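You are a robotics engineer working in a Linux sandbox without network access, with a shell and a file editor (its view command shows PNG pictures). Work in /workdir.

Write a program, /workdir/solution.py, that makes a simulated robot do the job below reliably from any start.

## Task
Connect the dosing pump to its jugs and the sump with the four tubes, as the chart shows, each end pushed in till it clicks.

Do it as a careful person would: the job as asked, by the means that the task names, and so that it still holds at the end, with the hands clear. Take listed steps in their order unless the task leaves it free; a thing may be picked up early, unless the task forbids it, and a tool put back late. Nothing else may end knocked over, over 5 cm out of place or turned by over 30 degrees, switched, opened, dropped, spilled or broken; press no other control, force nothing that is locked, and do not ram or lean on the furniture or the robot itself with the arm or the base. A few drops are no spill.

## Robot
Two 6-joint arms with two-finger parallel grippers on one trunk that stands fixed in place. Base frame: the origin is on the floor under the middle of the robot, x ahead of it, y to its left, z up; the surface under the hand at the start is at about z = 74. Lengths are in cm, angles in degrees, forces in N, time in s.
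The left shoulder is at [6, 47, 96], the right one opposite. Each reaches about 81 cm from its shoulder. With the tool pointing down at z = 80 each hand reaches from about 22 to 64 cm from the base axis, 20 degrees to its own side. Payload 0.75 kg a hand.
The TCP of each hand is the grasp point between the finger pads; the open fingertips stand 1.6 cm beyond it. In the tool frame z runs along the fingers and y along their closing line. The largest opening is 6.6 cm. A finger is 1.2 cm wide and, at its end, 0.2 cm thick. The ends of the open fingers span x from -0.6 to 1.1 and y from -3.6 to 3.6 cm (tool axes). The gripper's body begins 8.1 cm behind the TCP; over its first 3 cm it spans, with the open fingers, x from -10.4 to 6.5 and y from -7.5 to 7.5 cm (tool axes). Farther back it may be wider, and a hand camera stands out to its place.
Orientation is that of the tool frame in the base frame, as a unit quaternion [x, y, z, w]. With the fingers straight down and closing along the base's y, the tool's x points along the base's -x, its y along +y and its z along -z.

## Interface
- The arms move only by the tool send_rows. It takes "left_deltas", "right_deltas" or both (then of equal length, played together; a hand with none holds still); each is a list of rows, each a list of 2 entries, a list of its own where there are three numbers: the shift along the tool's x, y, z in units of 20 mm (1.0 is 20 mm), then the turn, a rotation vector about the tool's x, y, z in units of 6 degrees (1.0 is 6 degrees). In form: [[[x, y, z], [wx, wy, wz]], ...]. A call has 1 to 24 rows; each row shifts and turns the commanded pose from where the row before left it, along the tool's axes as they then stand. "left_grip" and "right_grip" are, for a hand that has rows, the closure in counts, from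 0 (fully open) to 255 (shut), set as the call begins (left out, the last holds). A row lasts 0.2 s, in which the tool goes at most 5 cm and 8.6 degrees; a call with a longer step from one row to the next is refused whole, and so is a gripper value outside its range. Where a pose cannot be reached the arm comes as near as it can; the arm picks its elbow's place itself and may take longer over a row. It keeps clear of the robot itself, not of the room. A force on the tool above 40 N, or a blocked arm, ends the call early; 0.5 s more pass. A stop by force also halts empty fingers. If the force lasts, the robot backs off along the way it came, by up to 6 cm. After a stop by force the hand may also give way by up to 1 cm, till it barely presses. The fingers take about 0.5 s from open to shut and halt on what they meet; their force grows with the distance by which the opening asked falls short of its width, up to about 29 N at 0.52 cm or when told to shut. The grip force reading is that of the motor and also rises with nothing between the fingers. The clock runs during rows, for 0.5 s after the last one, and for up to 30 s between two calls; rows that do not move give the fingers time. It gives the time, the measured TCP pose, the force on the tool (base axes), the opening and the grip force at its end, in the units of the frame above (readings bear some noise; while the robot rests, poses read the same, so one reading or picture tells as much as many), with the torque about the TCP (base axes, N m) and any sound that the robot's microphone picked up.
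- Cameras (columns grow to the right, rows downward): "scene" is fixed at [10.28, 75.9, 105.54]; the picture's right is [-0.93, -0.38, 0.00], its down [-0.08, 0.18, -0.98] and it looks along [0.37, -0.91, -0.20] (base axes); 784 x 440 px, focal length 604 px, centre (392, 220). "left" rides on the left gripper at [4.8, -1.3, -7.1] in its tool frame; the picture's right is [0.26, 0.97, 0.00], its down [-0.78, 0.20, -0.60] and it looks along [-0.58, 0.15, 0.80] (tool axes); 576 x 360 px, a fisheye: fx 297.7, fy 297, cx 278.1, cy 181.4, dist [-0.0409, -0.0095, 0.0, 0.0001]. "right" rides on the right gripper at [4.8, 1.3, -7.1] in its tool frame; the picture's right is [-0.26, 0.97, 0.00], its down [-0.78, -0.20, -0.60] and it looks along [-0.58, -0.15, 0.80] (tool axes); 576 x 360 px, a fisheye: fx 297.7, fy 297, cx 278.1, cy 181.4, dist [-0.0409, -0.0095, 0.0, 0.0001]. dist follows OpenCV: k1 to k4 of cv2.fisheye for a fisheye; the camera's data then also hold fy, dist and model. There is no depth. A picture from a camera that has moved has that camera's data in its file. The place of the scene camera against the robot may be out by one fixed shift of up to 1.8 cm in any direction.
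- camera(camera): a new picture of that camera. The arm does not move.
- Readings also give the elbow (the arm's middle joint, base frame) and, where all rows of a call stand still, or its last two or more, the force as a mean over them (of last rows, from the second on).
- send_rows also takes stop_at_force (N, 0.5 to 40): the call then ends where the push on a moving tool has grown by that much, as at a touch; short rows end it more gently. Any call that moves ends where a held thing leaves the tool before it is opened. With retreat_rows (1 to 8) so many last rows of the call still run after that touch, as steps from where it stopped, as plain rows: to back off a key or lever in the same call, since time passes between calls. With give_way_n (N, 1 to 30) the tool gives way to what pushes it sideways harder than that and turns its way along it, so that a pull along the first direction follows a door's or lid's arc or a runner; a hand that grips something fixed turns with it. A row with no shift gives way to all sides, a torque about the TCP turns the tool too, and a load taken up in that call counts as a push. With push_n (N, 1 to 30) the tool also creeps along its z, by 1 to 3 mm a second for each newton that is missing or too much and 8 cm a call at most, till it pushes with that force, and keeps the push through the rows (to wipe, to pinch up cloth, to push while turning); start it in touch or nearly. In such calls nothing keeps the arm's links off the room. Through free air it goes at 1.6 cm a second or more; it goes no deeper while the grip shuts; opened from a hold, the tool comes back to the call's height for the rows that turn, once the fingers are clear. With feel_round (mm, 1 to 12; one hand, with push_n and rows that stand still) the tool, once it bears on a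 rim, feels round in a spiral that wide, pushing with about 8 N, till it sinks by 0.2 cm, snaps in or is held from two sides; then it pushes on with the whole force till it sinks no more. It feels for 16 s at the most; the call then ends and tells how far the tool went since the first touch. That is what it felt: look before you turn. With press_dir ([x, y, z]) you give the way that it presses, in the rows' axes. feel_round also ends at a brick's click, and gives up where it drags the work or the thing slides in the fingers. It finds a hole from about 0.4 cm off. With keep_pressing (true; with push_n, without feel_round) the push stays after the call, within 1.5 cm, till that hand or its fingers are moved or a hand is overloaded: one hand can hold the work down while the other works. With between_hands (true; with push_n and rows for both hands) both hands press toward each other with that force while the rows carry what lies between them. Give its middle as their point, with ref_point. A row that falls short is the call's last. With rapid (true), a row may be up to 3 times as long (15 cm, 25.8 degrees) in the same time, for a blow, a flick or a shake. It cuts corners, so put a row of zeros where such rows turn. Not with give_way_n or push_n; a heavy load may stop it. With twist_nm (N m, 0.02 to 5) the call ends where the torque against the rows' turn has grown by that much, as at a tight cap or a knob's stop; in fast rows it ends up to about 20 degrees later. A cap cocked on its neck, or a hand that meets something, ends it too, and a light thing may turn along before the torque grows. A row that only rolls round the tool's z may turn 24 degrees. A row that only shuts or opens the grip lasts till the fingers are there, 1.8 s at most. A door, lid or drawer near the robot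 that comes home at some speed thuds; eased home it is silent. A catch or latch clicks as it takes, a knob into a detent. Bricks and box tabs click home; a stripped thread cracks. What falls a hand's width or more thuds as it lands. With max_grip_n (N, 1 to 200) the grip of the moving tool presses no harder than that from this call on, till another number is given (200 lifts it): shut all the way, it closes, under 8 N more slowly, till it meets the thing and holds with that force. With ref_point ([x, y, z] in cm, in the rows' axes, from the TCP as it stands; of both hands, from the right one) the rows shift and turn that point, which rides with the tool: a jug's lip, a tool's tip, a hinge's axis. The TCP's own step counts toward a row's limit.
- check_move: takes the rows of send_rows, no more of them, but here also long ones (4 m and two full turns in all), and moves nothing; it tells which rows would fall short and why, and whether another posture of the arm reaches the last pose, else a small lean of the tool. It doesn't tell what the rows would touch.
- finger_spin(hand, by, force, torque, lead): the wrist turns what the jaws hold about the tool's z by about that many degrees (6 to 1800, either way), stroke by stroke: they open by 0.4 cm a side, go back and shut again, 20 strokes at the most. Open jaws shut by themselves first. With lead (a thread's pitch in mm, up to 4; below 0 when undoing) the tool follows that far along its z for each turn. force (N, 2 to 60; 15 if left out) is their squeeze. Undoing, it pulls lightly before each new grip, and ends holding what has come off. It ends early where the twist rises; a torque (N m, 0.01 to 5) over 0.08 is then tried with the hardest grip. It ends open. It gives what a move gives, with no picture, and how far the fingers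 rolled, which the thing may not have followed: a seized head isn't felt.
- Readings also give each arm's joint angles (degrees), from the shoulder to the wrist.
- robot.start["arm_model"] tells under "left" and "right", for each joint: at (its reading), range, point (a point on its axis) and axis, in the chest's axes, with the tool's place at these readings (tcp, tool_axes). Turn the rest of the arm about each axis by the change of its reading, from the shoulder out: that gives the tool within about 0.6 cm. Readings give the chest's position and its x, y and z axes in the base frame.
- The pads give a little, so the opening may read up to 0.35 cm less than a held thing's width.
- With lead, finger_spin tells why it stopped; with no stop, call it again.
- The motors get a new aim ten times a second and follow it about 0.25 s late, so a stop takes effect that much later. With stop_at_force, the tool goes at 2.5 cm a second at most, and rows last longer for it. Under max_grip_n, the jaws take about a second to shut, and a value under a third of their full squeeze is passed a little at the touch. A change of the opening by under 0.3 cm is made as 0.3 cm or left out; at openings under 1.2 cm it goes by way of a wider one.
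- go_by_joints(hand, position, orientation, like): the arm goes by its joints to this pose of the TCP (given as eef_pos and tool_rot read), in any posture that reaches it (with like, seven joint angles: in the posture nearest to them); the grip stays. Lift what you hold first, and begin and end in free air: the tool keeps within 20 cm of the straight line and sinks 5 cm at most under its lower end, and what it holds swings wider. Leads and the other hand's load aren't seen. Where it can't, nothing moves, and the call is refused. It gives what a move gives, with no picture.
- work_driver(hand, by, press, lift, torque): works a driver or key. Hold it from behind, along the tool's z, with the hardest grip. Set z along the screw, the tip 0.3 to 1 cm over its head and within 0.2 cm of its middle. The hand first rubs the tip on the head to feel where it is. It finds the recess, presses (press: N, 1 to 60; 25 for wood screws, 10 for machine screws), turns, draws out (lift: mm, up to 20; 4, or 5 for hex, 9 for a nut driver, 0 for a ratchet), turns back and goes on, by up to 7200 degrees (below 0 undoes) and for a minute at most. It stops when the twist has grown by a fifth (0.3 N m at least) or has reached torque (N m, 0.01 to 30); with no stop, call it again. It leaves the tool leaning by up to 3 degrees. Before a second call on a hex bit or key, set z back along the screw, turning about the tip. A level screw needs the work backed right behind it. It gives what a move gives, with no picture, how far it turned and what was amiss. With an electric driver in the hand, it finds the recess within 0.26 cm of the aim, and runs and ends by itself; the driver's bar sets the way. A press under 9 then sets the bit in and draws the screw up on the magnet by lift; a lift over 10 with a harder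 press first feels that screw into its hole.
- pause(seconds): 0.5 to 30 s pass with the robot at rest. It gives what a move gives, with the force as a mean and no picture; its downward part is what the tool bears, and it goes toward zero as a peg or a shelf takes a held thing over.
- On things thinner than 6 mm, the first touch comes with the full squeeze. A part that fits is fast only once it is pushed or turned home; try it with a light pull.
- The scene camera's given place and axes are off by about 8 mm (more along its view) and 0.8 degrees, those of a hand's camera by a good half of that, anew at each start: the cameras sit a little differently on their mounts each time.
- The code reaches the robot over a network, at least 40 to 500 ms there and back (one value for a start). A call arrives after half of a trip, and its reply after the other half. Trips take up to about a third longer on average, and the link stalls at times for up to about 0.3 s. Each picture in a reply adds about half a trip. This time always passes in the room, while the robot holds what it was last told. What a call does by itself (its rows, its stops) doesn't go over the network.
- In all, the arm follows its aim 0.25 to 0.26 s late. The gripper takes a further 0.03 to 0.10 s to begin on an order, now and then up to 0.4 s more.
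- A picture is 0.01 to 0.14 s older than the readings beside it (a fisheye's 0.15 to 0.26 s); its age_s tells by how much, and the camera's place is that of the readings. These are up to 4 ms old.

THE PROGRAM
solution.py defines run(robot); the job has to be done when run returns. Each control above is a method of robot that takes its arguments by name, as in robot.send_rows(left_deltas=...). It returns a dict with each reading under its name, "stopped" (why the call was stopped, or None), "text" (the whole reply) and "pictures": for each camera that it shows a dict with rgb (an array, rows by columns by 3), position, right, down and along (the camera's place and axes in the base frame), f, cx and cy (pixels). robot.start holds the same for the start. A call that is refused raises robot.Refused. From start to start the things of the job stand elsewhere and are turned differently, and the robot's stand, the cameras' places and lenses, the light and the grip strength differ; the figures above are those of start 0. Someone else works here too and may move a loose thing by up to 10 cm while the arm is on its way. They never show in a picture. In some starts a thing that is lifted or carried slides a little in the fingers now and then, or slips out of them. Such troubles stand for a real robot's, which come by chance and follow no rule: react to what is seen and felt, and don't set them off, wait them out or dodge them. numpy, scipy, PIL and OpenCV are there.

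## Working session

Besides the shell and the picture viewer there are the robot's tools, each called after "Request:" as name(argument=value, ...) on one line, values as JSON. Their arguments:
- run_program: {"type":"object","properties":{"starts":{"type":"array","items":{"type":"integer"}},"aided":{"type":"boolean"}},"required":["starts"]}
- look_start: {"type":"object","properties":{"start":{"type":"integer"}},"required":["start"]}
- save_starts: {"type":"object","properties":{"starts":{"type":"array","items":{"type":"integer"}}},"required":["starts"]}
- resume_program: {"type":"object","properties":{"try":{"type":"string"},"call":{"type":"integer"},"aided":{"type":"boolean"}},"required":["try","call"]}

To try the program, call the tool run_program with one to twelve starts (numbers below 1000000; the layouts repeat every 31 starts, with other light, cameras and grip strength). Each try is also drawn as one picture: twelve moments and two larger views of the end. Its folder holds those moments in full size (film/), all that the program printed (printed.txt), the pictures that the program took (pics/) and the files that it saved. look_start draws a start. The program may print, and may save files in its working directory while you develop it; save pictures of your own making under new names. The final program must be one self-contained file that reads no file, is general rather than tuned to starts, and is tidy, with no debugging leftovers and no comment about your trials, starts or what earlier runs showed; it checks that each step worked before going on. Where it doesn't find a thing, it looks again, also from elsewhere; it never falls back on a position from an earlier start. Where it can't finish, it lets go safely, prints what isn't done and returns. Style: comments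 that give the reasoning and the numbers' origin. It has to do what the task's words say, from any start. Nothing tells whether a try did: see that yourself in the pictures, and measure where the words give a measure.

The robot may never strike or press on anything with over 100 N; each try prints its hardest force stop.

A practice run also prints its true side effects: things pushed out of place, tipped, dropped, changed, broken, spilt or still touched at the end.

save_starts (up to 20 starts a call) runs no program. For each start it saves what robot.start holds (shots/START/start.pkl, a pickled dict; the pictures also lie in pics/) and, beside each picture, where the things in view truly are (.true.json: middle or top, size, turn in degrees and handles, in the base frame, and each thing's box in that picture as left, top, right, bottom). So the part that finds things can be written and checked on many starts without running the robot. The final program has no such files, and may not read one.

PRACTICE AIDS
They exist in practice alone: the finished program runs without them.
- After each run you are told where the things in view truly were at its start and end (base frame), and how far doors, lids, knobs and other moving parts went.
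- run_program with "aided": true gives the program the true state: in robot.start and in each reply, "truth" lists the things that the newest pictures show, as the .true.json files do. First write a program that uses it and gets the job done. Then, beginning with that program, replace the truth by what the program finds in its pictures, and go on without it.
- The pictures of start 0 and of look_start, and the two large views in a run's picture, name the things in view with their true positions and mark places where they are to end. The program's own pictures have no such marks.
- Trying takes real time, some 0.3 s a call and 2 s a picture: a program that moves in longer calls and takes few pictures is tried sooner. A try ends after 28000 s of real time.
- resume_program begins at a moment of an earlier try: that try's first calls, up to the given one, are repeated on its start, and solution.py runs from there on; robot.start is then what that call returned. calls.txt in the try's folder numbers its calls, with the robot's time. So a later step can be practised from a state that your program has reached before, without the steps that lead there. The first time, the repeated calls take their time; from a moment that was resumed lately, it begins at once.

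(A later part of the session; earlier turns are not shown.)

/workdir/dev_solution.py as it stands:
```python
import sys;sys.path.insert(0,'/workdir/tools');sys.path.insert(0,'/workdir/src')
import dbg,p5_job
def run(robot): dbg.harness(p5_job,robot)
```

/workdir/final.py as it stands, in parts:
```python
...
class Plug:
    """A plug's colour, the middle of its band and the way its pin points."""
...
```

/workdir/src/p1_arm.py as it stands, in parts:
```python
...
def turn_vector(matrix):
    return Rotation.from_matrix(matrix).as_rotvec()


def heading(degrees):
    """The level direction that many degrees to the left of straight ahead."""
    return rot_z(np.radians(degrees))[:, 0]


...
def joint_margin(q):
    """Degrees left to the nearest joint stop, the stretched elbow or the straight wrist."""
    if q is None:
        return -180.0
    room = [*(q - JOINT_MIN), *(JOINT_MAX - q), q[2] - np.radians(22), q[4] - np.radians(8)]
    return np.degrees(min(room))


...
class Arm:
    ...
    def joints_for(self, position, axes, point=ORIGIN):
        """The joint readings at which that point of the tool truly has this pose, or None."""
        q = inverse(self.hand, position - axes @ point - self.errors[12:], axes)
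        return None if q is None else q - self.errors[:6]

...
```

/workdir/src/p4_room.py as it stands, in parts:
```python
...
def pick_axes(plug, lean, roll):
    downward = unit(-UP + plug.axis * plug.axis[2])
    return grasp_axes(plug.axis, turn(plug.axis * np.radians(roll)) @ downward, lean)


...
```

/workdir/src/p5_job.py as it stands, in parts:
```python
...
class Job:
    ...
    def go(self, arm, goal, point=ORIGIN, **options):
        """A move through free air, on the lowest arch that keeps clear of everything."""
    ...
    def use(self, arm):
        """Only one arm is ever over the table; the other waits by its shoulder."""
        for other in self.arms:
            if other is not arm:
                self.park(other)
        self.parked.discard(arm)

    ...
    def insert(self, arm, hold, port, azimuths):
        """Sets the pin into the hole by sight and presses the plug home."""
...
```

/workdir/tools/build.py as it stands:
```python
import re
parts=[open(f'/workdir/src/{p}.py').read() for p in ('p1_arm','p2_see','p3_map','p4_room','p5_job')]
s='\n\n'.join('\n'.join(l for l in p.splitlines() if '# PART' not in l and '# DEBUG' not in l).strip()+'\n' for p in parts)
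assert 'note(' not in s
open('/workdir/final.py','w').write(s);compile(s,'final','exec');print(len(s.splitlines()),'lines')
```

View /workdir/runs/025_start98/film.png

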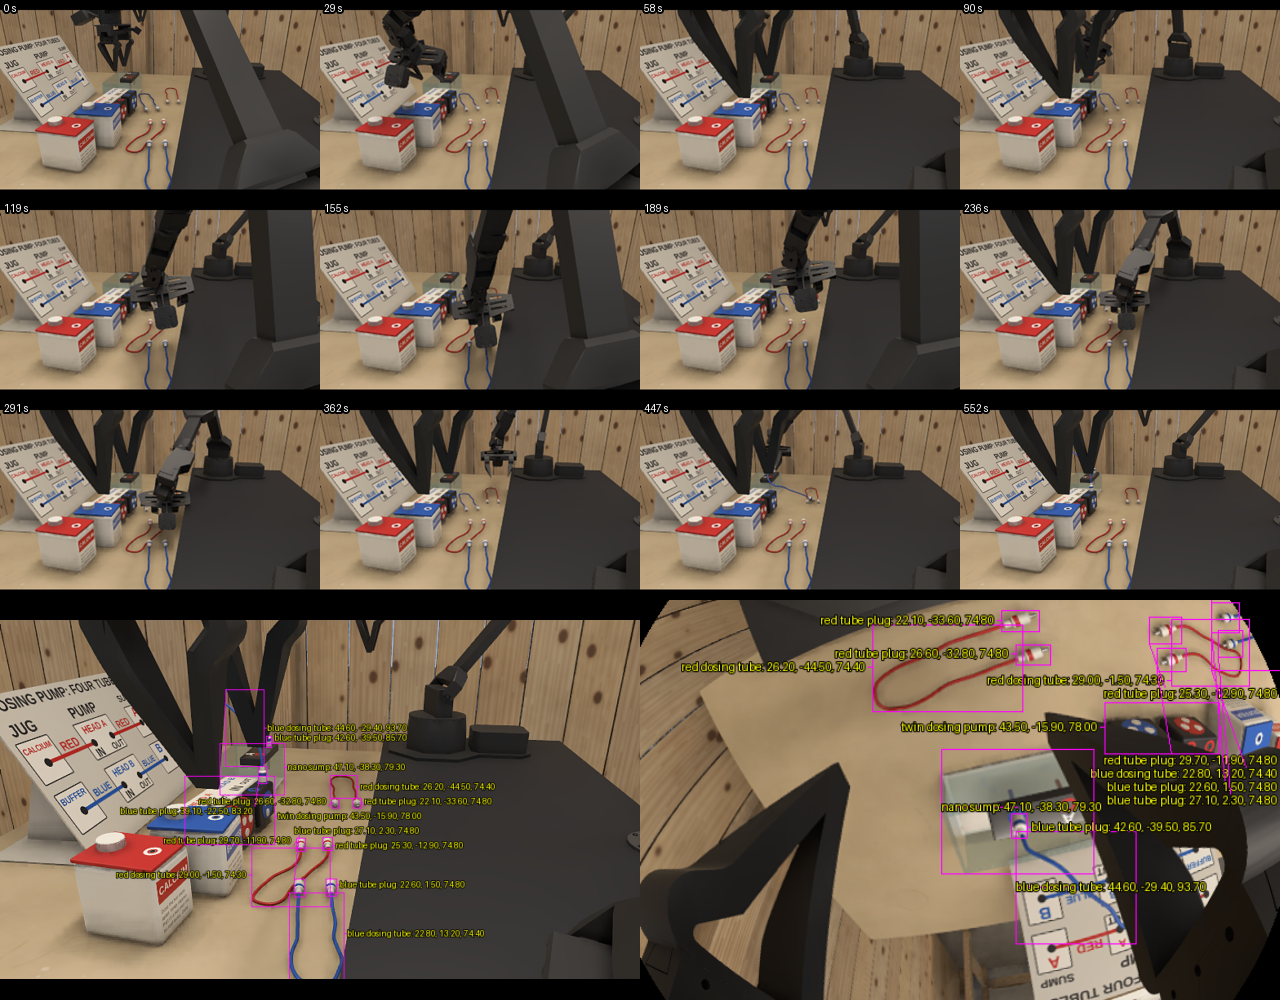

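```bash
cd /workdir; cat > solution.py <<'EOF'
import sys;sys.path.insert(0,'/workdir/tools');sys.path.insert(0,'/workdir/src')
from p5_job import *
import pickle,re
def run(robot):
    job=Job(robot);out=[];rng=np.random.default_rng(1)
    for arm,y0 in ((job.left,8),(job.right,-18)):
        job.use(arm);s=arm.side
        P=lambda x,y,h:Plug('red',np.array([x,y,74.75]),heading(h))
        job.go(arm,arm.joints_for(np.array([30,y0,92.]),pick_axes(P(30,y0,-90*s),20,0)),grip=3.2)
        for i in range(220):
            x,y=rng.uniform(19,28),s*rng.uniform(-5,38);h=-90*s+rng.uniform(-35,35)
            axes=pick_axes(P(x,y,h),rng.choice([40,40,33,20,0]),rng.choice([0,0,10,-10,20,-20,35,-35]))
            hi,lo=np.array([x,y,92.]),np.array([x,y,73.])
            if min(joint_margin(arm.joints_for(p,axes)) for p in (hi,lo))<3: continue
            rows=[];p0,a0=arm.command_position,arm.command_axes
            for p in (hi,lo):
                rows.append([(a0.T@(p-p0)/2).tolist(),(np.degrees(turn_vector(a0.T@axes))/6).tolist()]);p0,a0=p,axes
            r=robot.check_move(**{arm.hand+'_deltas':rows})
            out.append((arm.hand,x,y,axes,r['text']))
    pickle.dump(out,open('probe.pkl','wb'));print(len(out),out[0][-1][:400],out[1][-1][:400])
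EOF
```

```text
(no output)
```

Request:
run_program(starts=[98], aided=true)

```text
start 98: the program ran to its end; ended at 54 s after 369 calls; force stops 0; side effects: none; picture: runs/026_start98/film.png
truly, at the start (base frame, cm): red dosing tube middle [29.0, -1.5, 74.3]; red tube plug middle [25.3, -12.9, 74.8], turned 13.0 degrees; red tube plug middle [29.7, -11.9, 74.8], turned -168.0 degrees; blue dosing tube middle [22.8, 13.2, 74.4]; blue tube plug middle [22.6, 1.5, 74.8], turned -171.0 degrees; blue tube plug middle [27.1, 2.3, 74.8], turned -172.0 degrees; red dosing tube middle [26.2, -44.5, 74.4]; red tube plug middle [22.1, -33.6, 74.8], turned 11.0 degrees; red tube plug middle [26.6, -32.8, 74.8], turned -172.0 degrees; blue dosing tube middle [35.9, -34.4, 74.4]; blue tube plug middle [29.4, -24.6, 74.8], turned -160.0 degrees; blue tube plug middle [33.6, -22.9, 74.8], turned 25.0 degrees; buffer jug middle [42.2, 1.7, 79.9], turned -89.0 degrees; calcium jug middle [45.9, 13.1, 79.9], turned -95.0 degrees; twin dosing pump middle [43.5, -15.9, 78.0], turned -96.0 degrees; nano sump middle [47.1, -38.3, 79.3], turned -90.0 degrees
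truly, at the end (base frame, cm): red dosing tube middle [29.0, -1.5, 74.3]; red tube plug middle [25.3, -12.9, 74.8], turned 13.0 degrees; red tube plug middle [29.7, -11.9, 74.8], turned -168.0 degrees; blue dosing tube middle [22.8, 13.2, 74.4]; blue tube plug middle [22.6, 1.5, 74.8], turned -171.0 degrees; blue tube plug middle [27.1, 2.3, 74.8], turned -172.0 degrees; red dosing tube middle [26.2, -44.5, 74.4]; red tube plug middle [22.1, -33.6, 74.8], turned 11.0 degrees; red tube plug middle [26.6, -32.8, 74.8], turned -172.0 degrees; blue dosing tube middle [35.9, -34.4, 74.4]; blue tube plug middle [29.4, -24.6, 74.8], turned -160.0 degrees; blue tube plug middle [33.6, -22.9, 74.8], turned 25.0 degrees; twin dosing pump middle [43.5, -15.9, 78.0], turned -96.0 degrees; buffer jug middle [42.2, 1.7, 79.9], turned -89.0 degrees; nano sump middle [47.1, -38.3, 79.3], turned -90.0 degrees; calcium jug middle [45.9, 13.1, 79.9], turned -95.0 degrees
365 every row is in reach left hand would fall short: row 2 (row 2: the arm would meet the robot's body; short by 9.8 cm and 0.0 degrees; no clear posture reaches the last pose from here)
```

```bash
cd /workdir && cp dev_solution.py solution.py && ls && wc -l src/* && cat dev_solution.py && cat tools/build.py
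```

```text
dev_solution.py
final.py
held.pkl
pics
runs
shots
solution.py
src
src_021
src_023
start0
tools
v
      0 src/__pycache__
    308 src/p1_arm.py
    361 src/p2_see.py
    144 src/p3_map.py
    265 src/p4_room.py
    559 src/p5_job.py
   1637 totalwc: src/__pycache__: Is a directory
```

```bash
cd /workdir && cat src/p1_arm.py src/p4_room.py
```

```text
import copy

import cv2
import numpy as np
from scipy.spatial.transform import Rotation

# ---------------------------------------------------------------------------------------
# Geometry and kinematics (cm and radians)
# ---------------------------------------------------------------------------------------

UP = np.array([0.0, 0.0, 1.0])
ORIGIN = np.zeros(3)
TABLE = 74.0
SIDE = {"left": 1, "right": -1}
SHOULDER = {"left": np.array([6.0, 47.0, 96.0]), "right": np.array([6.0, -47.0, 96.0])}

# Link sizes and joint ranges as robot.start["arm_model"] gives them. The third of the
# seven joint readings is a locked joint and is left out.
UPPER_ARM = np.array([5.955, 0.0, 30.0])
FOREARM = 30.0
HAND = 19.975
JOINT_MIN = np.radians([-175, -104, 2, -175, -105, -175])
JOINT_MAX = np.radians([175, 70, 178, 175, 126, 175])
FINGERS_DOWN = np.diag([-1.0, 1.0, -1.0])


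def unit(v):
    return v / np.linalg.norm(v, axis=-1, keepdims=True)


def ramp(x, low, high):
    """0 below low, 1 above high, linear between."""
    return np.clip((x - low) / (high - low), 0, 1)


def wrap(angle):
    return (angle + np.pi) % (2 * np.pi) - np.pi


def rot_x(a):
    c, s = np.cos(a), np.sin(a)
    return np.array([[1, 0, 0], [0, c, -s], [0, s, c]])


def rot_y(a):
    c, s = np.cos(a), np.sin(a)
    return np.array([[c, 0, s], [0, 1, 0], [-s, 0, c]])


def rot_z(a):
    c, s = np.cos(a), np.sin(a)
    return np.array([[c, -s, 0], [s, c, 0], [0, 0, 1]])


def turn(vector):
    """The rotation matrix of a rotation vector."""
    return cv2.Rodrigues(np.asarray(vector, float))[0]


def turn_vector(matrix):
    return Rotation.from_matrix(matrix).as_rotvec()


def heading(degrees):
    """The level direction that many degrees to the left of straight ahead."""
    return rot_z(np.radians(degrees))[:, 0]


def bearing(v):
    return np.degrees(np.arctan2(v[1], v[0]))


def forward(hand, q):
    """TCP position and tool axes at the joint angles q."""
    upper = rot_z(q[0]) @ rot_y(q[1])
    fore = upper @ rot_y(q[2])
    tool = fore @ rot_z(q[3]) @ rot_y(q[4]) @ rot_z(q[5])
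    return SHOULDER[hand] + upper @ UPPER_ARM + fore[:, 2] * FOREARM + tool[:, 2] * HAND, tool


def inverse(hand, position, axes):
    """Joint angles for a pose, or None. The elbow is up and the wrist always bent the same
    way, so that no move has to pass through the straight, singular wrist."""
    wrist = position - HAND * axes[:, 2] - SHOULDER[hand]
    upper = np.linalg.norm(UPPER_ARM)
    crank = np.arctan2(UPPER_ARM[0], UPPER_ARM[2])
    cosine = (wrist @ wrist - upper ** 2 - FOREARM ** 2) / (2 * upper * FOREARM)
    if abs(cosine) > 1:
        return None
    bend = np.arccos(cosine)
    waist = np.arctan2(wrist[1], wrist[0])
    shoulder = (np.arctan2(np.hypot(wrist[0], wrist[1]), wrist[2]) - crank
                - np.arctan2(FOREARM * np.sin(bend), upper + FOREARM * cosine))
    elbow = bend + crank
    m = (rot_z(waist) @ rot_y(shoulder + elbow)).T @ axes
    return np.array([waist, shoulder, elbow, np.arctan2(m[1, 2], m[0, 2]),
                     np.arccos(np.clip(m[2, 2], -1, 1)), np.arctan2(m[2, 1], -m[2, 0])])


def jacobian(hand, q, point=ORIGIN):
    """How a point of the tool shifts (cm) and the tool turns for each radian of each joint."""
    upper = rot_z(q[0]) @ rot_y(q[1])
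    fore = upper @ rot_y(q[2])
    position, tool = forward(hand, q)
    elbow = SHOULDER[hand] + upper @ UPPER_ARM
    wrist = position - HAND * tool[:, 2]
    axes = np.array([UP, upper[:, 1], upper[:, 1], fore[:, 2], (fore @ rot_z(q[3]))[:, 1], tool[:, 2]])
    pivots = np.array([SHOULDER[hand], SHOULDER[hand], elbow, wrist, wrist, wrist])
    return np.vstack([np.cross(axes, position + tool @ point - pivots).T, axes.T])


def joint_margin(q):
    """Degrees left to the nearest joint stop, the stretched elbow or the straight wrist."""
    if q is None:
        return -180.0
    room = [*(q - JOINT_MIN), *(JOINT_MAX - q), q[2] - np.radians(22), q[4] - np.radians(8)]
    return np.degrees(min(room))


# ---------------------------------------------------------------------------------------
# One arm
# ---------------------------------------------------------------------------------------

# Friction lets each joint rest anywhere in a band round its aim. These are the bands' widths,
# where they lie under the arm's own weight, and the joints' stiffness (N m per radian), as
# the joint and force readings show them.
BAND = np.radians([0.55, 1.15, 0.9, 0.35, 0.25, 0.8])
BAND_MIDDLE = np.radians([0.0, -0.5, -0.3, 0.0, -0.3, 0.0])
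STIFFNESS = np.array([90.0, 215.0, 180.0, 50.0, 100.0, 10.0])


class Trouble(Exception):
    """A step did not work; the message says which."""


class Arm:
    """Moves one arm in true coordinates, allowing for its calibration and its friction."""

    def __init__(self, robot, hand):
        self.robot, self.hand, self.side = robot, hand, SIDE[hand]
        # Joint offsets (6), the camera's shift (3) and turn (3) on its mount, the stand's shift (3).
        self.errors = np.zeros(15)
        self.band_middle = BAND_MIDDLE.copy()
        self.heard = ""
        self.read(robot.start)
        self.take_measured_as_command()

    def read(self, reply):
        """Joint readings come in steps of 0.1 degrees, the TCP in steps of 0.1 mm: fuse them."""
        hand = self.hand
        self.read_position = np.array(reply[hand + "_eef_pos"])
        self.read_axes = Rotation.from_quat(reply[hand + "_tool_rot"]).as_matrix()
        q = np.radians(reply[hand + "_joint angles"])[[0, 1, 3, 4, 5, 6]]
        q *= [-self.side, 1, 1, -self.side, 1, -self.side]
        position, axes = forward(hand, q)
        miss = np.r_[self.read_position - position, turn_vector(self.read_axes @ axes.T)]
        weight = np.repeat([1 / 0.005, 1 / 0.0007], 3)
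        system = np.vstack([jacobian(hand, q) * weight[:, None], np.eye(6) / 0.0005])
        self.q = q + np.linalg.lstsq(system, np.r_[miss * weight, np.zeros(6)], rcond=None)[0]
        self.opening = reply[hand + "_grip_width"]
        self.force = np.array(reply[hand + "_wrist_force"])

    def take_measured_as_command(self):
        self.command = self.q.copy()
        self.command_position, self.command_axes = self.read_position, self.read_axes

    def pose(self, point=ORIGIN, q=None):
        """Where a point of the tool truly is, and the tool's true axes."""
        position, axes = forward(self.hand, (self.q if q is None else q) + self.errors[:6])
        return position + self.errors[12:] + axes @ point, axes

    def joints_for(self, position, axes, point=ORIGIN):
        """The joint readings at which that point of the tool truly has this pose, or None."""
        q = inverse(self.hand, position - axes @ point - self.errors[12:], axes)
        return None if q is None else q - self.errors[:6]

    def send(self, poses, grip=None, free=True, **options):
        """Plays commanded poses as rows. In free air, the joints that moved show one edge of
        their friction band, which keeps the estimate of the band up to date."""
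        before = self.q
        if grip is not None:
            options[self.hand + "_grip"] = int(np.clip(255 * (1 - grip / 6.6), 0, 255))
        for first in range(0, len(poses), 24):
            rows = []
            for position, axes in poses[first:first + 24]:
                # The robot takes shifts in steps of 0.1 mm, so the rest is carried over.
                shift = np.round(self.command_axes.T @ (position - self.command_position), 2)
                spin = np.degrees(turn_vector(self.command_axes.T @ axes))
                rows.append([(shift / 2).tolist(), (spin / 6).tolist()])
                self.command_position = self.command_position + self.command_axes @ shift
                self.command_axes = axes
            try:
                reply = self.robot.send_rows(**{self.hand + "_deltas": rows}, **options)
            except self.robot.Refused as refusal:
                self.take_measured_as_command()
                raise Trouble(f"a move of the {self.hand} arm was refused: {refusal}")
            self.read(reply)
            self.heard += " ".join(line for line in reply["text"].splitlines() if "heard" in line)
            if reply["stopped"] or "out of reach" in reply["text"]:
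                self.take_measured_as_command()
                raise Trouble(f"the {self.hand} arm stopped: {reply['stopped'] or 'out of reach'}")
        self.command = inverse(self.hand, self.command_position, self.command_axes)
        if free:
            lead, moved = self.command - self.q, self.q - before
            trust = np.select([abs(moved) > 0.02, abs(moved) > 0.002], [1.0, 0.6])
            middle = self.band_middle + trust * (lead - np.sign(moved) * BAND / 2 - self.band_middle)
            self.band_middle = np.clip(middle, lead - BAND / 2 - 0.001, lead + BAND / 2 + 0.001)

    def follow(self, commands, step=3.6, rest=1, **options):
        """Goes through a list of joint aims in rows of at most step cm and 7.5 degrees."""
        poses, last = [], self.command
        for command in commands:
            count = 1
            while True:
                part = [forward(self.hand, last + (command - last) * t) for t in np.linspace(0, 1, count + 1)]
                if all(np.linalg.norm(b[0] - a[0]) <= step and np.trace(a[1].T @ b[1]) > 1 + 2 * np.cos(0.13)
                       for a, b in zip(part, part[1:])) and abs(command - last).max() < 0.2 * count:
                    break
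                count += 1
            poses += part[1:]
            last = command
        self.send(poses + poses[-1:] * rest, **options)

    def aim_for(self, q, sense):
        """The aim at which the joints, going in this sense, come to rest at q."""
        return q + self.band_middle + np.clip(sense / 0.003, -1, 1) * BAND / 2

    def route(self, start, goal, point, bow=ORIGIN):
        """Joint angles from start to goal that keep a point of the tool on a straight line (or
        on an arch, that far off it), while the wrist turns the way its joints allow."""
        (a, _), (b, _) = self.pose(point, start), self.pose(point, goal)
        count = int(max(np.linalg.norm(b - a) / 3.0, abs(goal - start).max() / 0.12)) + 1
        path = []
        for t in np.linspace(0, 1, count + 1)[1:]:
            q = start + (goal - start) * t
            target = a + (b - a) * t + np.array(bow) * np.sin(np.pi * t)
            for _ in range(4):
                # Damped steps of the three large joints stay smooth near the end of the reach.
                j = jacobian(self.hand, q, point)[:3, :3]
                q[:3] += np.linalg.solve(j.T @ j + 9 * np.eye(3), j.T @ (target - self.pose(point, q)[0]))
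            q[2] = max(q[2], min(start[2], goal[2], np.radians(22)))
            path.append(q)
        return path

    def travel(self, path, **options):
        previous = path[-2] if len(path) > 1 else self.q
        aims = [q + self.band_middle for q in path[:-1]] + [self.aim_for(path[-1], path[-1] - previous)]
        self.follow(aims, **options)

    def move(self, position, axes, point=ORIGIN, **options):
        goal = self.joints_for(position, axes, point)
        if joint_margin(goal) < 0:
            raise Trouble(f"the {self.hand} arm cannot reach {np.round(position)}")
        self.travel(self.route(self.q, goal, point), **options)

    def nudge(self, target, point, step=0.6, rest=1, **options):
        """A fine move of a point of the tool. Any change of the commanded orientation stirs the
        wrist by some tenths of a degree, so only the position is commanded, and chosen such
        that the joints, with their friction bands, end with the point on the target."""
        wrist_jacobian = jacobian(self.hand, self.q, np.array([0, 0, -HAND]))[:3, :3]
        wanted, expected, best = self.q.copy(), self.q, None
        for damping in (1, 1, 1, 0.5, 0.5, 0.5, 0.5, 0.5):
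            wanted[:3] += damping * np.linalg.solve(wrist_jacobian, target - self.pose(point, expected)[0])
            sense = (wanted - self.q) / 0.0006
            aim = wanted + self.band_middle + np.where(abs(sense) > 1, np.sign(sense), 0.6 * sense) * BAND / 2
            position, axes = forward(self.hand, aim)
            position = position + (self.command_axes - axes)[:, 2] * HAND
            aim = inverse(self.hand, position, self.command_axes) - self.band_middle
            expected = np.clip(self.q, aim - BAND / 2, aim + BAND / 2)
            miss = np.linalg.norm((target - self.pose(point, expected)[0]) * [1, 1, 0.5])
            if best is None or miss < best[0]:
                best = miss, position
        way = best[1] - self.command_position
        count = int(np.linalg.norm(way) / step) + 1
        poses = [(self.command_position + way * (i + 1) / count, self.command_axes) for i in range(count)]
        self.send(poses + poses[-1:] * rest, **options)

    def press(self, position, axes, point, force):
        """Holds a pose and pushes with a force (N, mostly down). The arm is far softer one way than
        another, so each joint is wound up by its own share of the load; a plain move
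        downward would push sideways nearly as hard as down."""
        q = self.joints_for(position, axes, point)
        sense = self.joints_for(position - UP, axes, point) - q
        torque = jacobian(self.hand, q, point)[:3].T @ force / 100
        self.follow([self.aim_for(q, sense) + torque / STIFFNESS], step=0.4, rest=3, free=False)

    def relax(self, **options):
        """Takes the load off by aiming at where the joints are."""
        self.follow([self.q + self.band_middle], step=0.8, free=False, **options)

    def set_grip(self, opening):
        self.send([(self.command_position, self.command_axes)] * 4, grip=opening, free=False)

    def load(self, point):
        """The force (N) that the joints exert at a point of the tool beyond their friction."""
        lead = self.command - self.q - self.band_middle
        torque = (lead - np.clip(lead, -BAND / 2, BAND / 2)) * STIFFNESS
        return np.linalg.lstsq(jacobian(self.hand, self.q, point)[:3].T / 100, torque, rcond=None)[0]


def grasp_axes(along, across, lean):
    """Tool axes for holding a plug whose pin points `along`: the fingers point `across` it,
    leaning by `lean` degrees toward the pin, which lies on the camera's side."""
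    c, s = np.cos(np.radians(lean)), np.sin(np.radians(lean))
    x, z = along * c - across * s, along * s + across * c
    return np.column_stack([x, np.cross(z, x), z])


from p3_map import *  # PART
from dbg import note  # DEBUG

# ---------------------------------------------------------------------------------------
# The things on the table, and how near the hand comes to them
# ---------------------------------------------------------------------------------------


class Port:
    def __init__(self, thing, label, colour, offset):
        self.thing, self.colour, self.offset = thing, colour, np.array([*offset, 0.0])
        self.name = f"{thing.name} {label}".strip()
        # The jugs stand to the pump's left, the sump to its right.
        self.side = {"jug": 1, "pump": 0, "sump": -1}[thing.kind]
        self.taken = self.clicked = False

    @property
    def centre(self):
        return self.thing.position + rot_z(self.thing.yaw) @ self.offset


class Thing:
    """A jug, the pump or the sump. Its frame is level with its ports, x pointing to its back;
    boxes are (x from, x to, y from, y to, top) in that frame."""

    def __init__(self, name, kind, top, boxes, ports):
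        self.name, self.kind, self.top, self.boxes = name, kind, top, boxes
        self.ports = [Port(self, *port) for port in ports]
        self.position, self.yaw = None, 0.0

    def locate(self, marks):
        """Lays the pattern of the free ports over the rings found. True if it is there."""
        free = [port for port in self.ports if not port.taken]
        rings = [m for m in marks if m.kind == self.kind and len(m.sightings) > 1]
        pairs = [(port.offset, m.centre, len(m.sightings)) for port in free for m in rings if m.colour == port.colour]
        best = 0, None
        for offset, centre, _ in pairs:
            yaws = [np.radians(bearing(c - centre) - bearing(o - offset)) for o, c, _ in pairs if o is not offset]
            for yaw in [self.yaw] + [wrap(y) for y in yaws if abs(wrap(y)) < 1]:
                fits = [p for p in pairs if np.linalg.norm(rot_z(yaw) @ (p[0] - offset) + centre - p[1]) < 0.5]
                score = len(fits) + sum(p[2] for p in fits) / 1000
                if len(fits) >= min(len(free), 3) and score > best[0]:
                    best = score, fits
        if best[1] is None:
            return False
        offsets, centres = (np.array([fit[i] for fit in best[1]]) for i in (0, 1))
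        if len(offsets) > 1:
            a, b = offsets - offsets.mean(0), centres - centres.mean(0)
            self.yaw = np.arctan2(np.cross(a, b)[:, 2].sum(), (a * b).sum())
        self.position = centres.mean(0) - rot_z(self.yaw) @ offsets.mean(0)
        if self.kind == "jug":
            self.turn_to_lid([view for m in rings if m.colour == free[0].colour for view, _ in m.sightings])
        return True

    def turn_to_lid(self, views):
        """One ring does not show how a jug is turned, but the sides of its coloured lid do."""
        port, yaws = self.ports[0], np.radians(np.arange(-40, 41, 2))
        centre = port.centre
        inside, outside = (np.array([[x, y * sign, 0] for x in np.arange(-5, 5.1, 0.5) for sign in (1, -1)])
                           - port.offset for y in (3.9, 4.6))
        contrast = [sum(sign * sample(view.coloured[port.colour], view.project(centre + side @ rot_z(yaw).T)).sum()
                        for view in views for sign, side in ((1, inside), (-1, outside))) for yaw in yaws]
        self.yaw = yaws[np.argmax(np.convolve(contrast, np.ones(3), "same"))]
        self.position = centre - rot_z(self.yaw) @ port.offset


def box_distance(points, box):
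    outside = np.column_stack([np.maximum(box[0] - points[:, 0], points[:, 0] - box[1]),
                               np.maximum(box[2] - points[:, 1], points[:, 1] - box[3]), points[:, 2] - box[4]])
    return np.linalg.norm(np.maximum(outside, 0), axis=1) + np.minimum(outside.max(1), 0)


def rod_distance(points, start, end):
    share = np.clip((points - start) @ (end - start) / np.sum((end - start) ** 2), 0, 1)
    return np.linalg.norm(points - start - share[:, None] * (end - start), axis=1)


def hand_outline(side, opening):
    """Points over the hand's surface in the tool frame: the tapered fingers, their rail, the
    fisheye camera, the second camera opposite it, and the round body up to the wrist."""
    points = []
    for z in (1.65, 1.1, 0.5, 0, -0.8, -1.7, -2.7, -3.8, -5, -6.3):
        low, high, thick = (np.interp(z, (-5, 0, 1.65), sizes)
                            for sizes in ((-3.1, -0.9, -0.1), (2.7, 1.1, 0.6), (2.7, 0.8, 0.2)))
        points += [(x, sign * (opening / 2 + y), z) for x in np.linspace(low, high, 3)
                   for y in (0, thick) for sign in (1, -1)]
    points += [(x, y, z) for x in (-3.5, 2.3) for y in np.linspace(-7.5, 7.5, 9) for z in (-7.5, -10.5)]
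    points += [(5.2 + x, y - 1.5 * side, z - 8.3) for x in (-1.3, 1.3) for y in (-1.3, 1.3) for z in (-1.3, 1.3)]
    points += [(x, y, z) for x, z in ((-11.4, -11.4), (-10.4, -9.2), (-8, -10), (-6, -11), (-8, -13.7))
               for y in (-2.1, 0, 2.1)]
    points += [(4 * np.cos(a), 4 * np.sin(a), z) for a in np.arange(8) * np.pi / 4 for z in (-13, -17, -21, -24)]
    return np.array(points)


class Room:
    def __init__(self):
        jug = [(-5.5, 5.5, -4.25, 4.25, 0.0), (0.5, 4.8, -2.0, 2.0, 1.3)]
        self.calcium = Thing("calcium jug", "jug", JUG_TOP, jug, [("", "red", (-3.0, 0))])
        self.buffer = Thing("buffer jug", "jug", JUG_TOP, jug, [("", "blue", (-3.0, 0))])
        self.pump = Thing("pump", "pump", PUMP_TOP, [(-5.2, 5.2, -9.5, 9.5, 0.1)],
                          [("A in", "red", (-3.6, 6.9)), ("A out", "red", (-3.6, 2.7)),
                           ("B in", "blue", (-3.6, -2.7)), ("B out", "blue", (-3.6, -6.9))])
        self.sump = Thing("sump", "sump", SUMP_TOP, [(-6.1, 6.1, -10, 10, 0.05)],
                          [("A", "red", (-4.5, 5.2)), ("B", "blue", (-4.5, -1.2))])
        self.things = [self.calcium, self.buffer, self.pump, self.sump]
        # The robot's own front; the chart is added once the pump, which it stands behind, is found.
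        self.walls = [(-30, 12, -40, 40, 125)]
        self.plugs = []
        # Extra distance to keep, after the hand has met something where there seemed to be room.
        self.caution = 0.0

    def distance(self, points, skip=None, table=True, loose=True):
        """How far the nearest of these points is from everything but the plug to skip."""
        found = [box_distance(points, wall) for wall in self.walls]
        if table:
            found.append(points[:, 2] - TABLE)
        for thing in self.things:
            if thing.position is not None:
                local = (points - thing.position) @ rot_z(thing.yaw)
                found += [box_distance(local, box) for box in thing.boxes]
                # A seated plug stands 3.3 cm high, and its tube goes on upward for a while.
                found += [rod_distance(points, port.centre, port.centre + 6 * UP) - BODY_RADIUS
                          for port in thing.ports if port.taken and port is not skip]
        return min(np.min(found), self.plug_distance(points, skip) if loose else np.inf)

    def plug_distance(self, points, skip=None):
        return min((rod_distance(points, plug.at(-0.3), plug.at(1.3)).min() - BODY_RADIUS
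                    for plug in self.plugs if plug is not skip), default=np.inf)

    def tube_distance(self, points):
        """A loose tube lies doubled up, running some 17 cm straight back from both its plugs."""
        return min((rod_distance(points, plug.at(-17), plug.at(PIN_TIP)).min() for plug in self.plugs), default=np.inf)

    def clearance(self, arm, q, outline, **options):
        position, axes = arm.pose(ORIGIN, q)
        return self.distance(position + outline @ axes.T, **options)


# The fingers hold a plug by the middle of its body, near their tips, so that they stay off the
# table when taking it and off the port when it is home.
GRIP_POINT = np.array([0.02, 0.0, 1.0])
GRIP_ALONG = 0.45
HELD_WIDTH, SEATED_DEPTH = 1.38, 0.9


def pick_axes(plug, lean, roll):
    downward = unit(-UP + plug.axis * plug.axis[2])
    return grasp_axes(plug.axis, turn(plug.axis * np.radians(roll)) @ downward, lean)


def ideal_hold(colour, lean):
    """The plug in the tool frame, if it is taken exactly as meant."""
    axis = np.array([np.cos(np.radians(lean)), 0, np.sin(np.radians(lean))])
    return Plug(colour, GRIP_POINT - GRIP_ALONG * axis, axis)


def upright_axes(held, azimuth):
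    """Tool axes at which the held plug points straight down and the fingers to that azimuth."""
    across, level = unit(UP - held.axis * held.axis[2]), heading(azimuth)
    return (np.column_stack([-UP, level, np.cross(-UP, level)])
            @ np.array([held.axis, across, np.cross(held.axis, across)]))


def shortfall(value, good, least):
    """A cost: 0 from a good value up, 1 at the least that will do, endless below."""
    return np.inf if value < least else max(0, (good - value) / (good - least)) ** 2


class Hold:
    """How a plug lies in the fingers, in the tool frame, kept up to date from the pictures."""

    def __init__(self, arm, expected, view):
        self.arm, self.plug, self.views, self.edges = arm, expected, [], None
        self.update(view)

    @property
    def tip(self):
        return self.plug.at(PIN_TIP)

    def band_edges(self, view):
        """Where the band's edges are, in pixels from the model's. They show even in deep
        shadow, and any slide or swing of the plug moves them."""
        found = []
        for image, points, tangents, outward in plug_edges(view, self.plug)[:2]:
            offset, steepness = find_edges(image, view.project(points), view.normals(points, tangents, outward)[0], 5)
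            found.append(np.where(steepness > 1.5, offset, 99)[1:-1])
        return np.array(found)

    def update(self, view):
        """The first fit, against the plain table, is the best: it stays while the plug does."""
        if abs(self.arm.opening - HELD_WIDTH) > 0.3:
            raise Trouble("the plug is not in the fingers")
        view = view.in_tool_frame()
        if self.edges is not None:
            change = abs(np.median(self.band_edges(view) - self.edges, axis=1)).max()
            note("hold change", change)  # DEBUG
            if change > 1.0:
                self.views = []
            elif not self.views:
                return
        first = self.edges is None
        self.views.append(view)
        # It may slide along the pads and swing between them, but hardly toward either.
        fits = [fit_plug(self.views, self.plug, np.array([0, 1.0, 0]), (0.5, 0.4, 0.08, 10, 2), reaches)
                for reaches in ((5, 3, 2, 1.5, 1.5), (16, 12, 8, 5, 3, 2, 1.5, 1.5))]
        before, self.plug = self.plug, fits[1] if fits[1].score > fits[0].score + 0.05 else fits[0]
        note("held", self.plug.centre, self.plug.axis, [f.score for f in fits], plug=self.plug.moved(*self.arm.pose()))  # DEBUG
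        # In shadow few edges show; a weak fit will do if it is what was expected.
        as_expected = np.linalg.norm(self.plug.centre - before.centre) < 0.35 and self.plug.axis @ before.axis > 0.995
        if self.plug.score < (0.25 if as_expected else 0.42):
            raise Trouble("the plug lies askew in the fingers")
        self.edges = self.band_edges(view)
        if first:
            self.views = []


def pick_options(room, arm, plug, leans):
    """Ways to take a plug as (cost, lean, roll, opening), best first."""
    options = []
    for lean in leans:
        for roll in (0, 10, -10, 20, -20, 35, -35):
            axes, place = pick_axes(plug, lean, roll), plug.at(GRIP_ALONG)
            q, above = (arm.joints_for(place + UP * h, axes, GRIP_POINT) for h in (0, 8))
            reach = shortfall(min(joint_margin(q), joint_margin(above)), 15, 2)
            if reach == np.inf or abs(q - above).max() > 1:
                continue
            for opening in (3.2, 2.3):
                outline = hand_outline(arm.side, opening)
                points = place + (outline - GRIP_POINT) @ axes.T
                # Fingertips that would meet the table can take the plug a little higher instead.
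                low = shortfall(points[:, 2].min() - TABLE, 0.15, -0.15)
                rest = shortfall(points[outline[:, 2] < -4, 2].min() - TABLE, 1.5, 0.6)
                # Another loose plug may be brushed aside by a fingertip, if there is no better way.
                swept = np.vstack([points + UP * h for h in (0, 1, 4)])
                fingers = np.tile(outline[:, 2] > -4, 3)
                near = (shortfall(room.distance(swept[fingers], table=False, loose=False), 1.0, 0.15)
                        + shortfall(room.distance(swept[~fingers], table=False, loose=False) - room.caution, 1.8, 0.7))
                cost = (reach + low + rest + 2 * near + 6 * shortfall(room.plug_distance(swept, plug), 0.6, -0.4)
                        + (roll / 30) ** 2 + 0.4 * (3.2 - opening))
                if cost < np.inf:
                    options.append((cost, lean, roll, opening))
    return sorted(options)


def insert_options(room, arm, held, port, toward):
    """Ways to put a held plug into a port as (cost, azimuth), best first. The tube leads off
    toward a point, and should not have to pass back over the hand."""
    options, tip = [], held.at(PIN_TIP)
    outline = hand_outline(arm.side, 2.6)
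    fingers = outline[:, 2] > -3
    for azimuth in range(-130, 131, 10):
        axes = upright_axes(held, azimuth)
        place = port.centre - UP * SEATED_DEPTH
        q, above = (arm.joints_for(place + UP * h, axes, tip) for h in (0, 7))
        reach = shortfall(min(joint_margin(q), joint_margin(above)), 20, 3)
        if reach == np.inf or abs(q - above).max() > 1:
            continue
        points = place + (outline - tip) @ axes.T
        cost = (reach + shortfall(room.distance(points[fingers], skip=port), 0.5, 0.0)
                + 2 * shortfall(room.distance(points[~fingers], skip=port), 2.0, 0.4))
        if toward is not None:
            cost += 2 * max(0, 0.5 - heading(azimuth) @ unit((toward - port.centre) * [1, 1, 0])) ** 2
        if cost < np.inf:
            options.append((cost, azimuth))
    return sorted(options)
```

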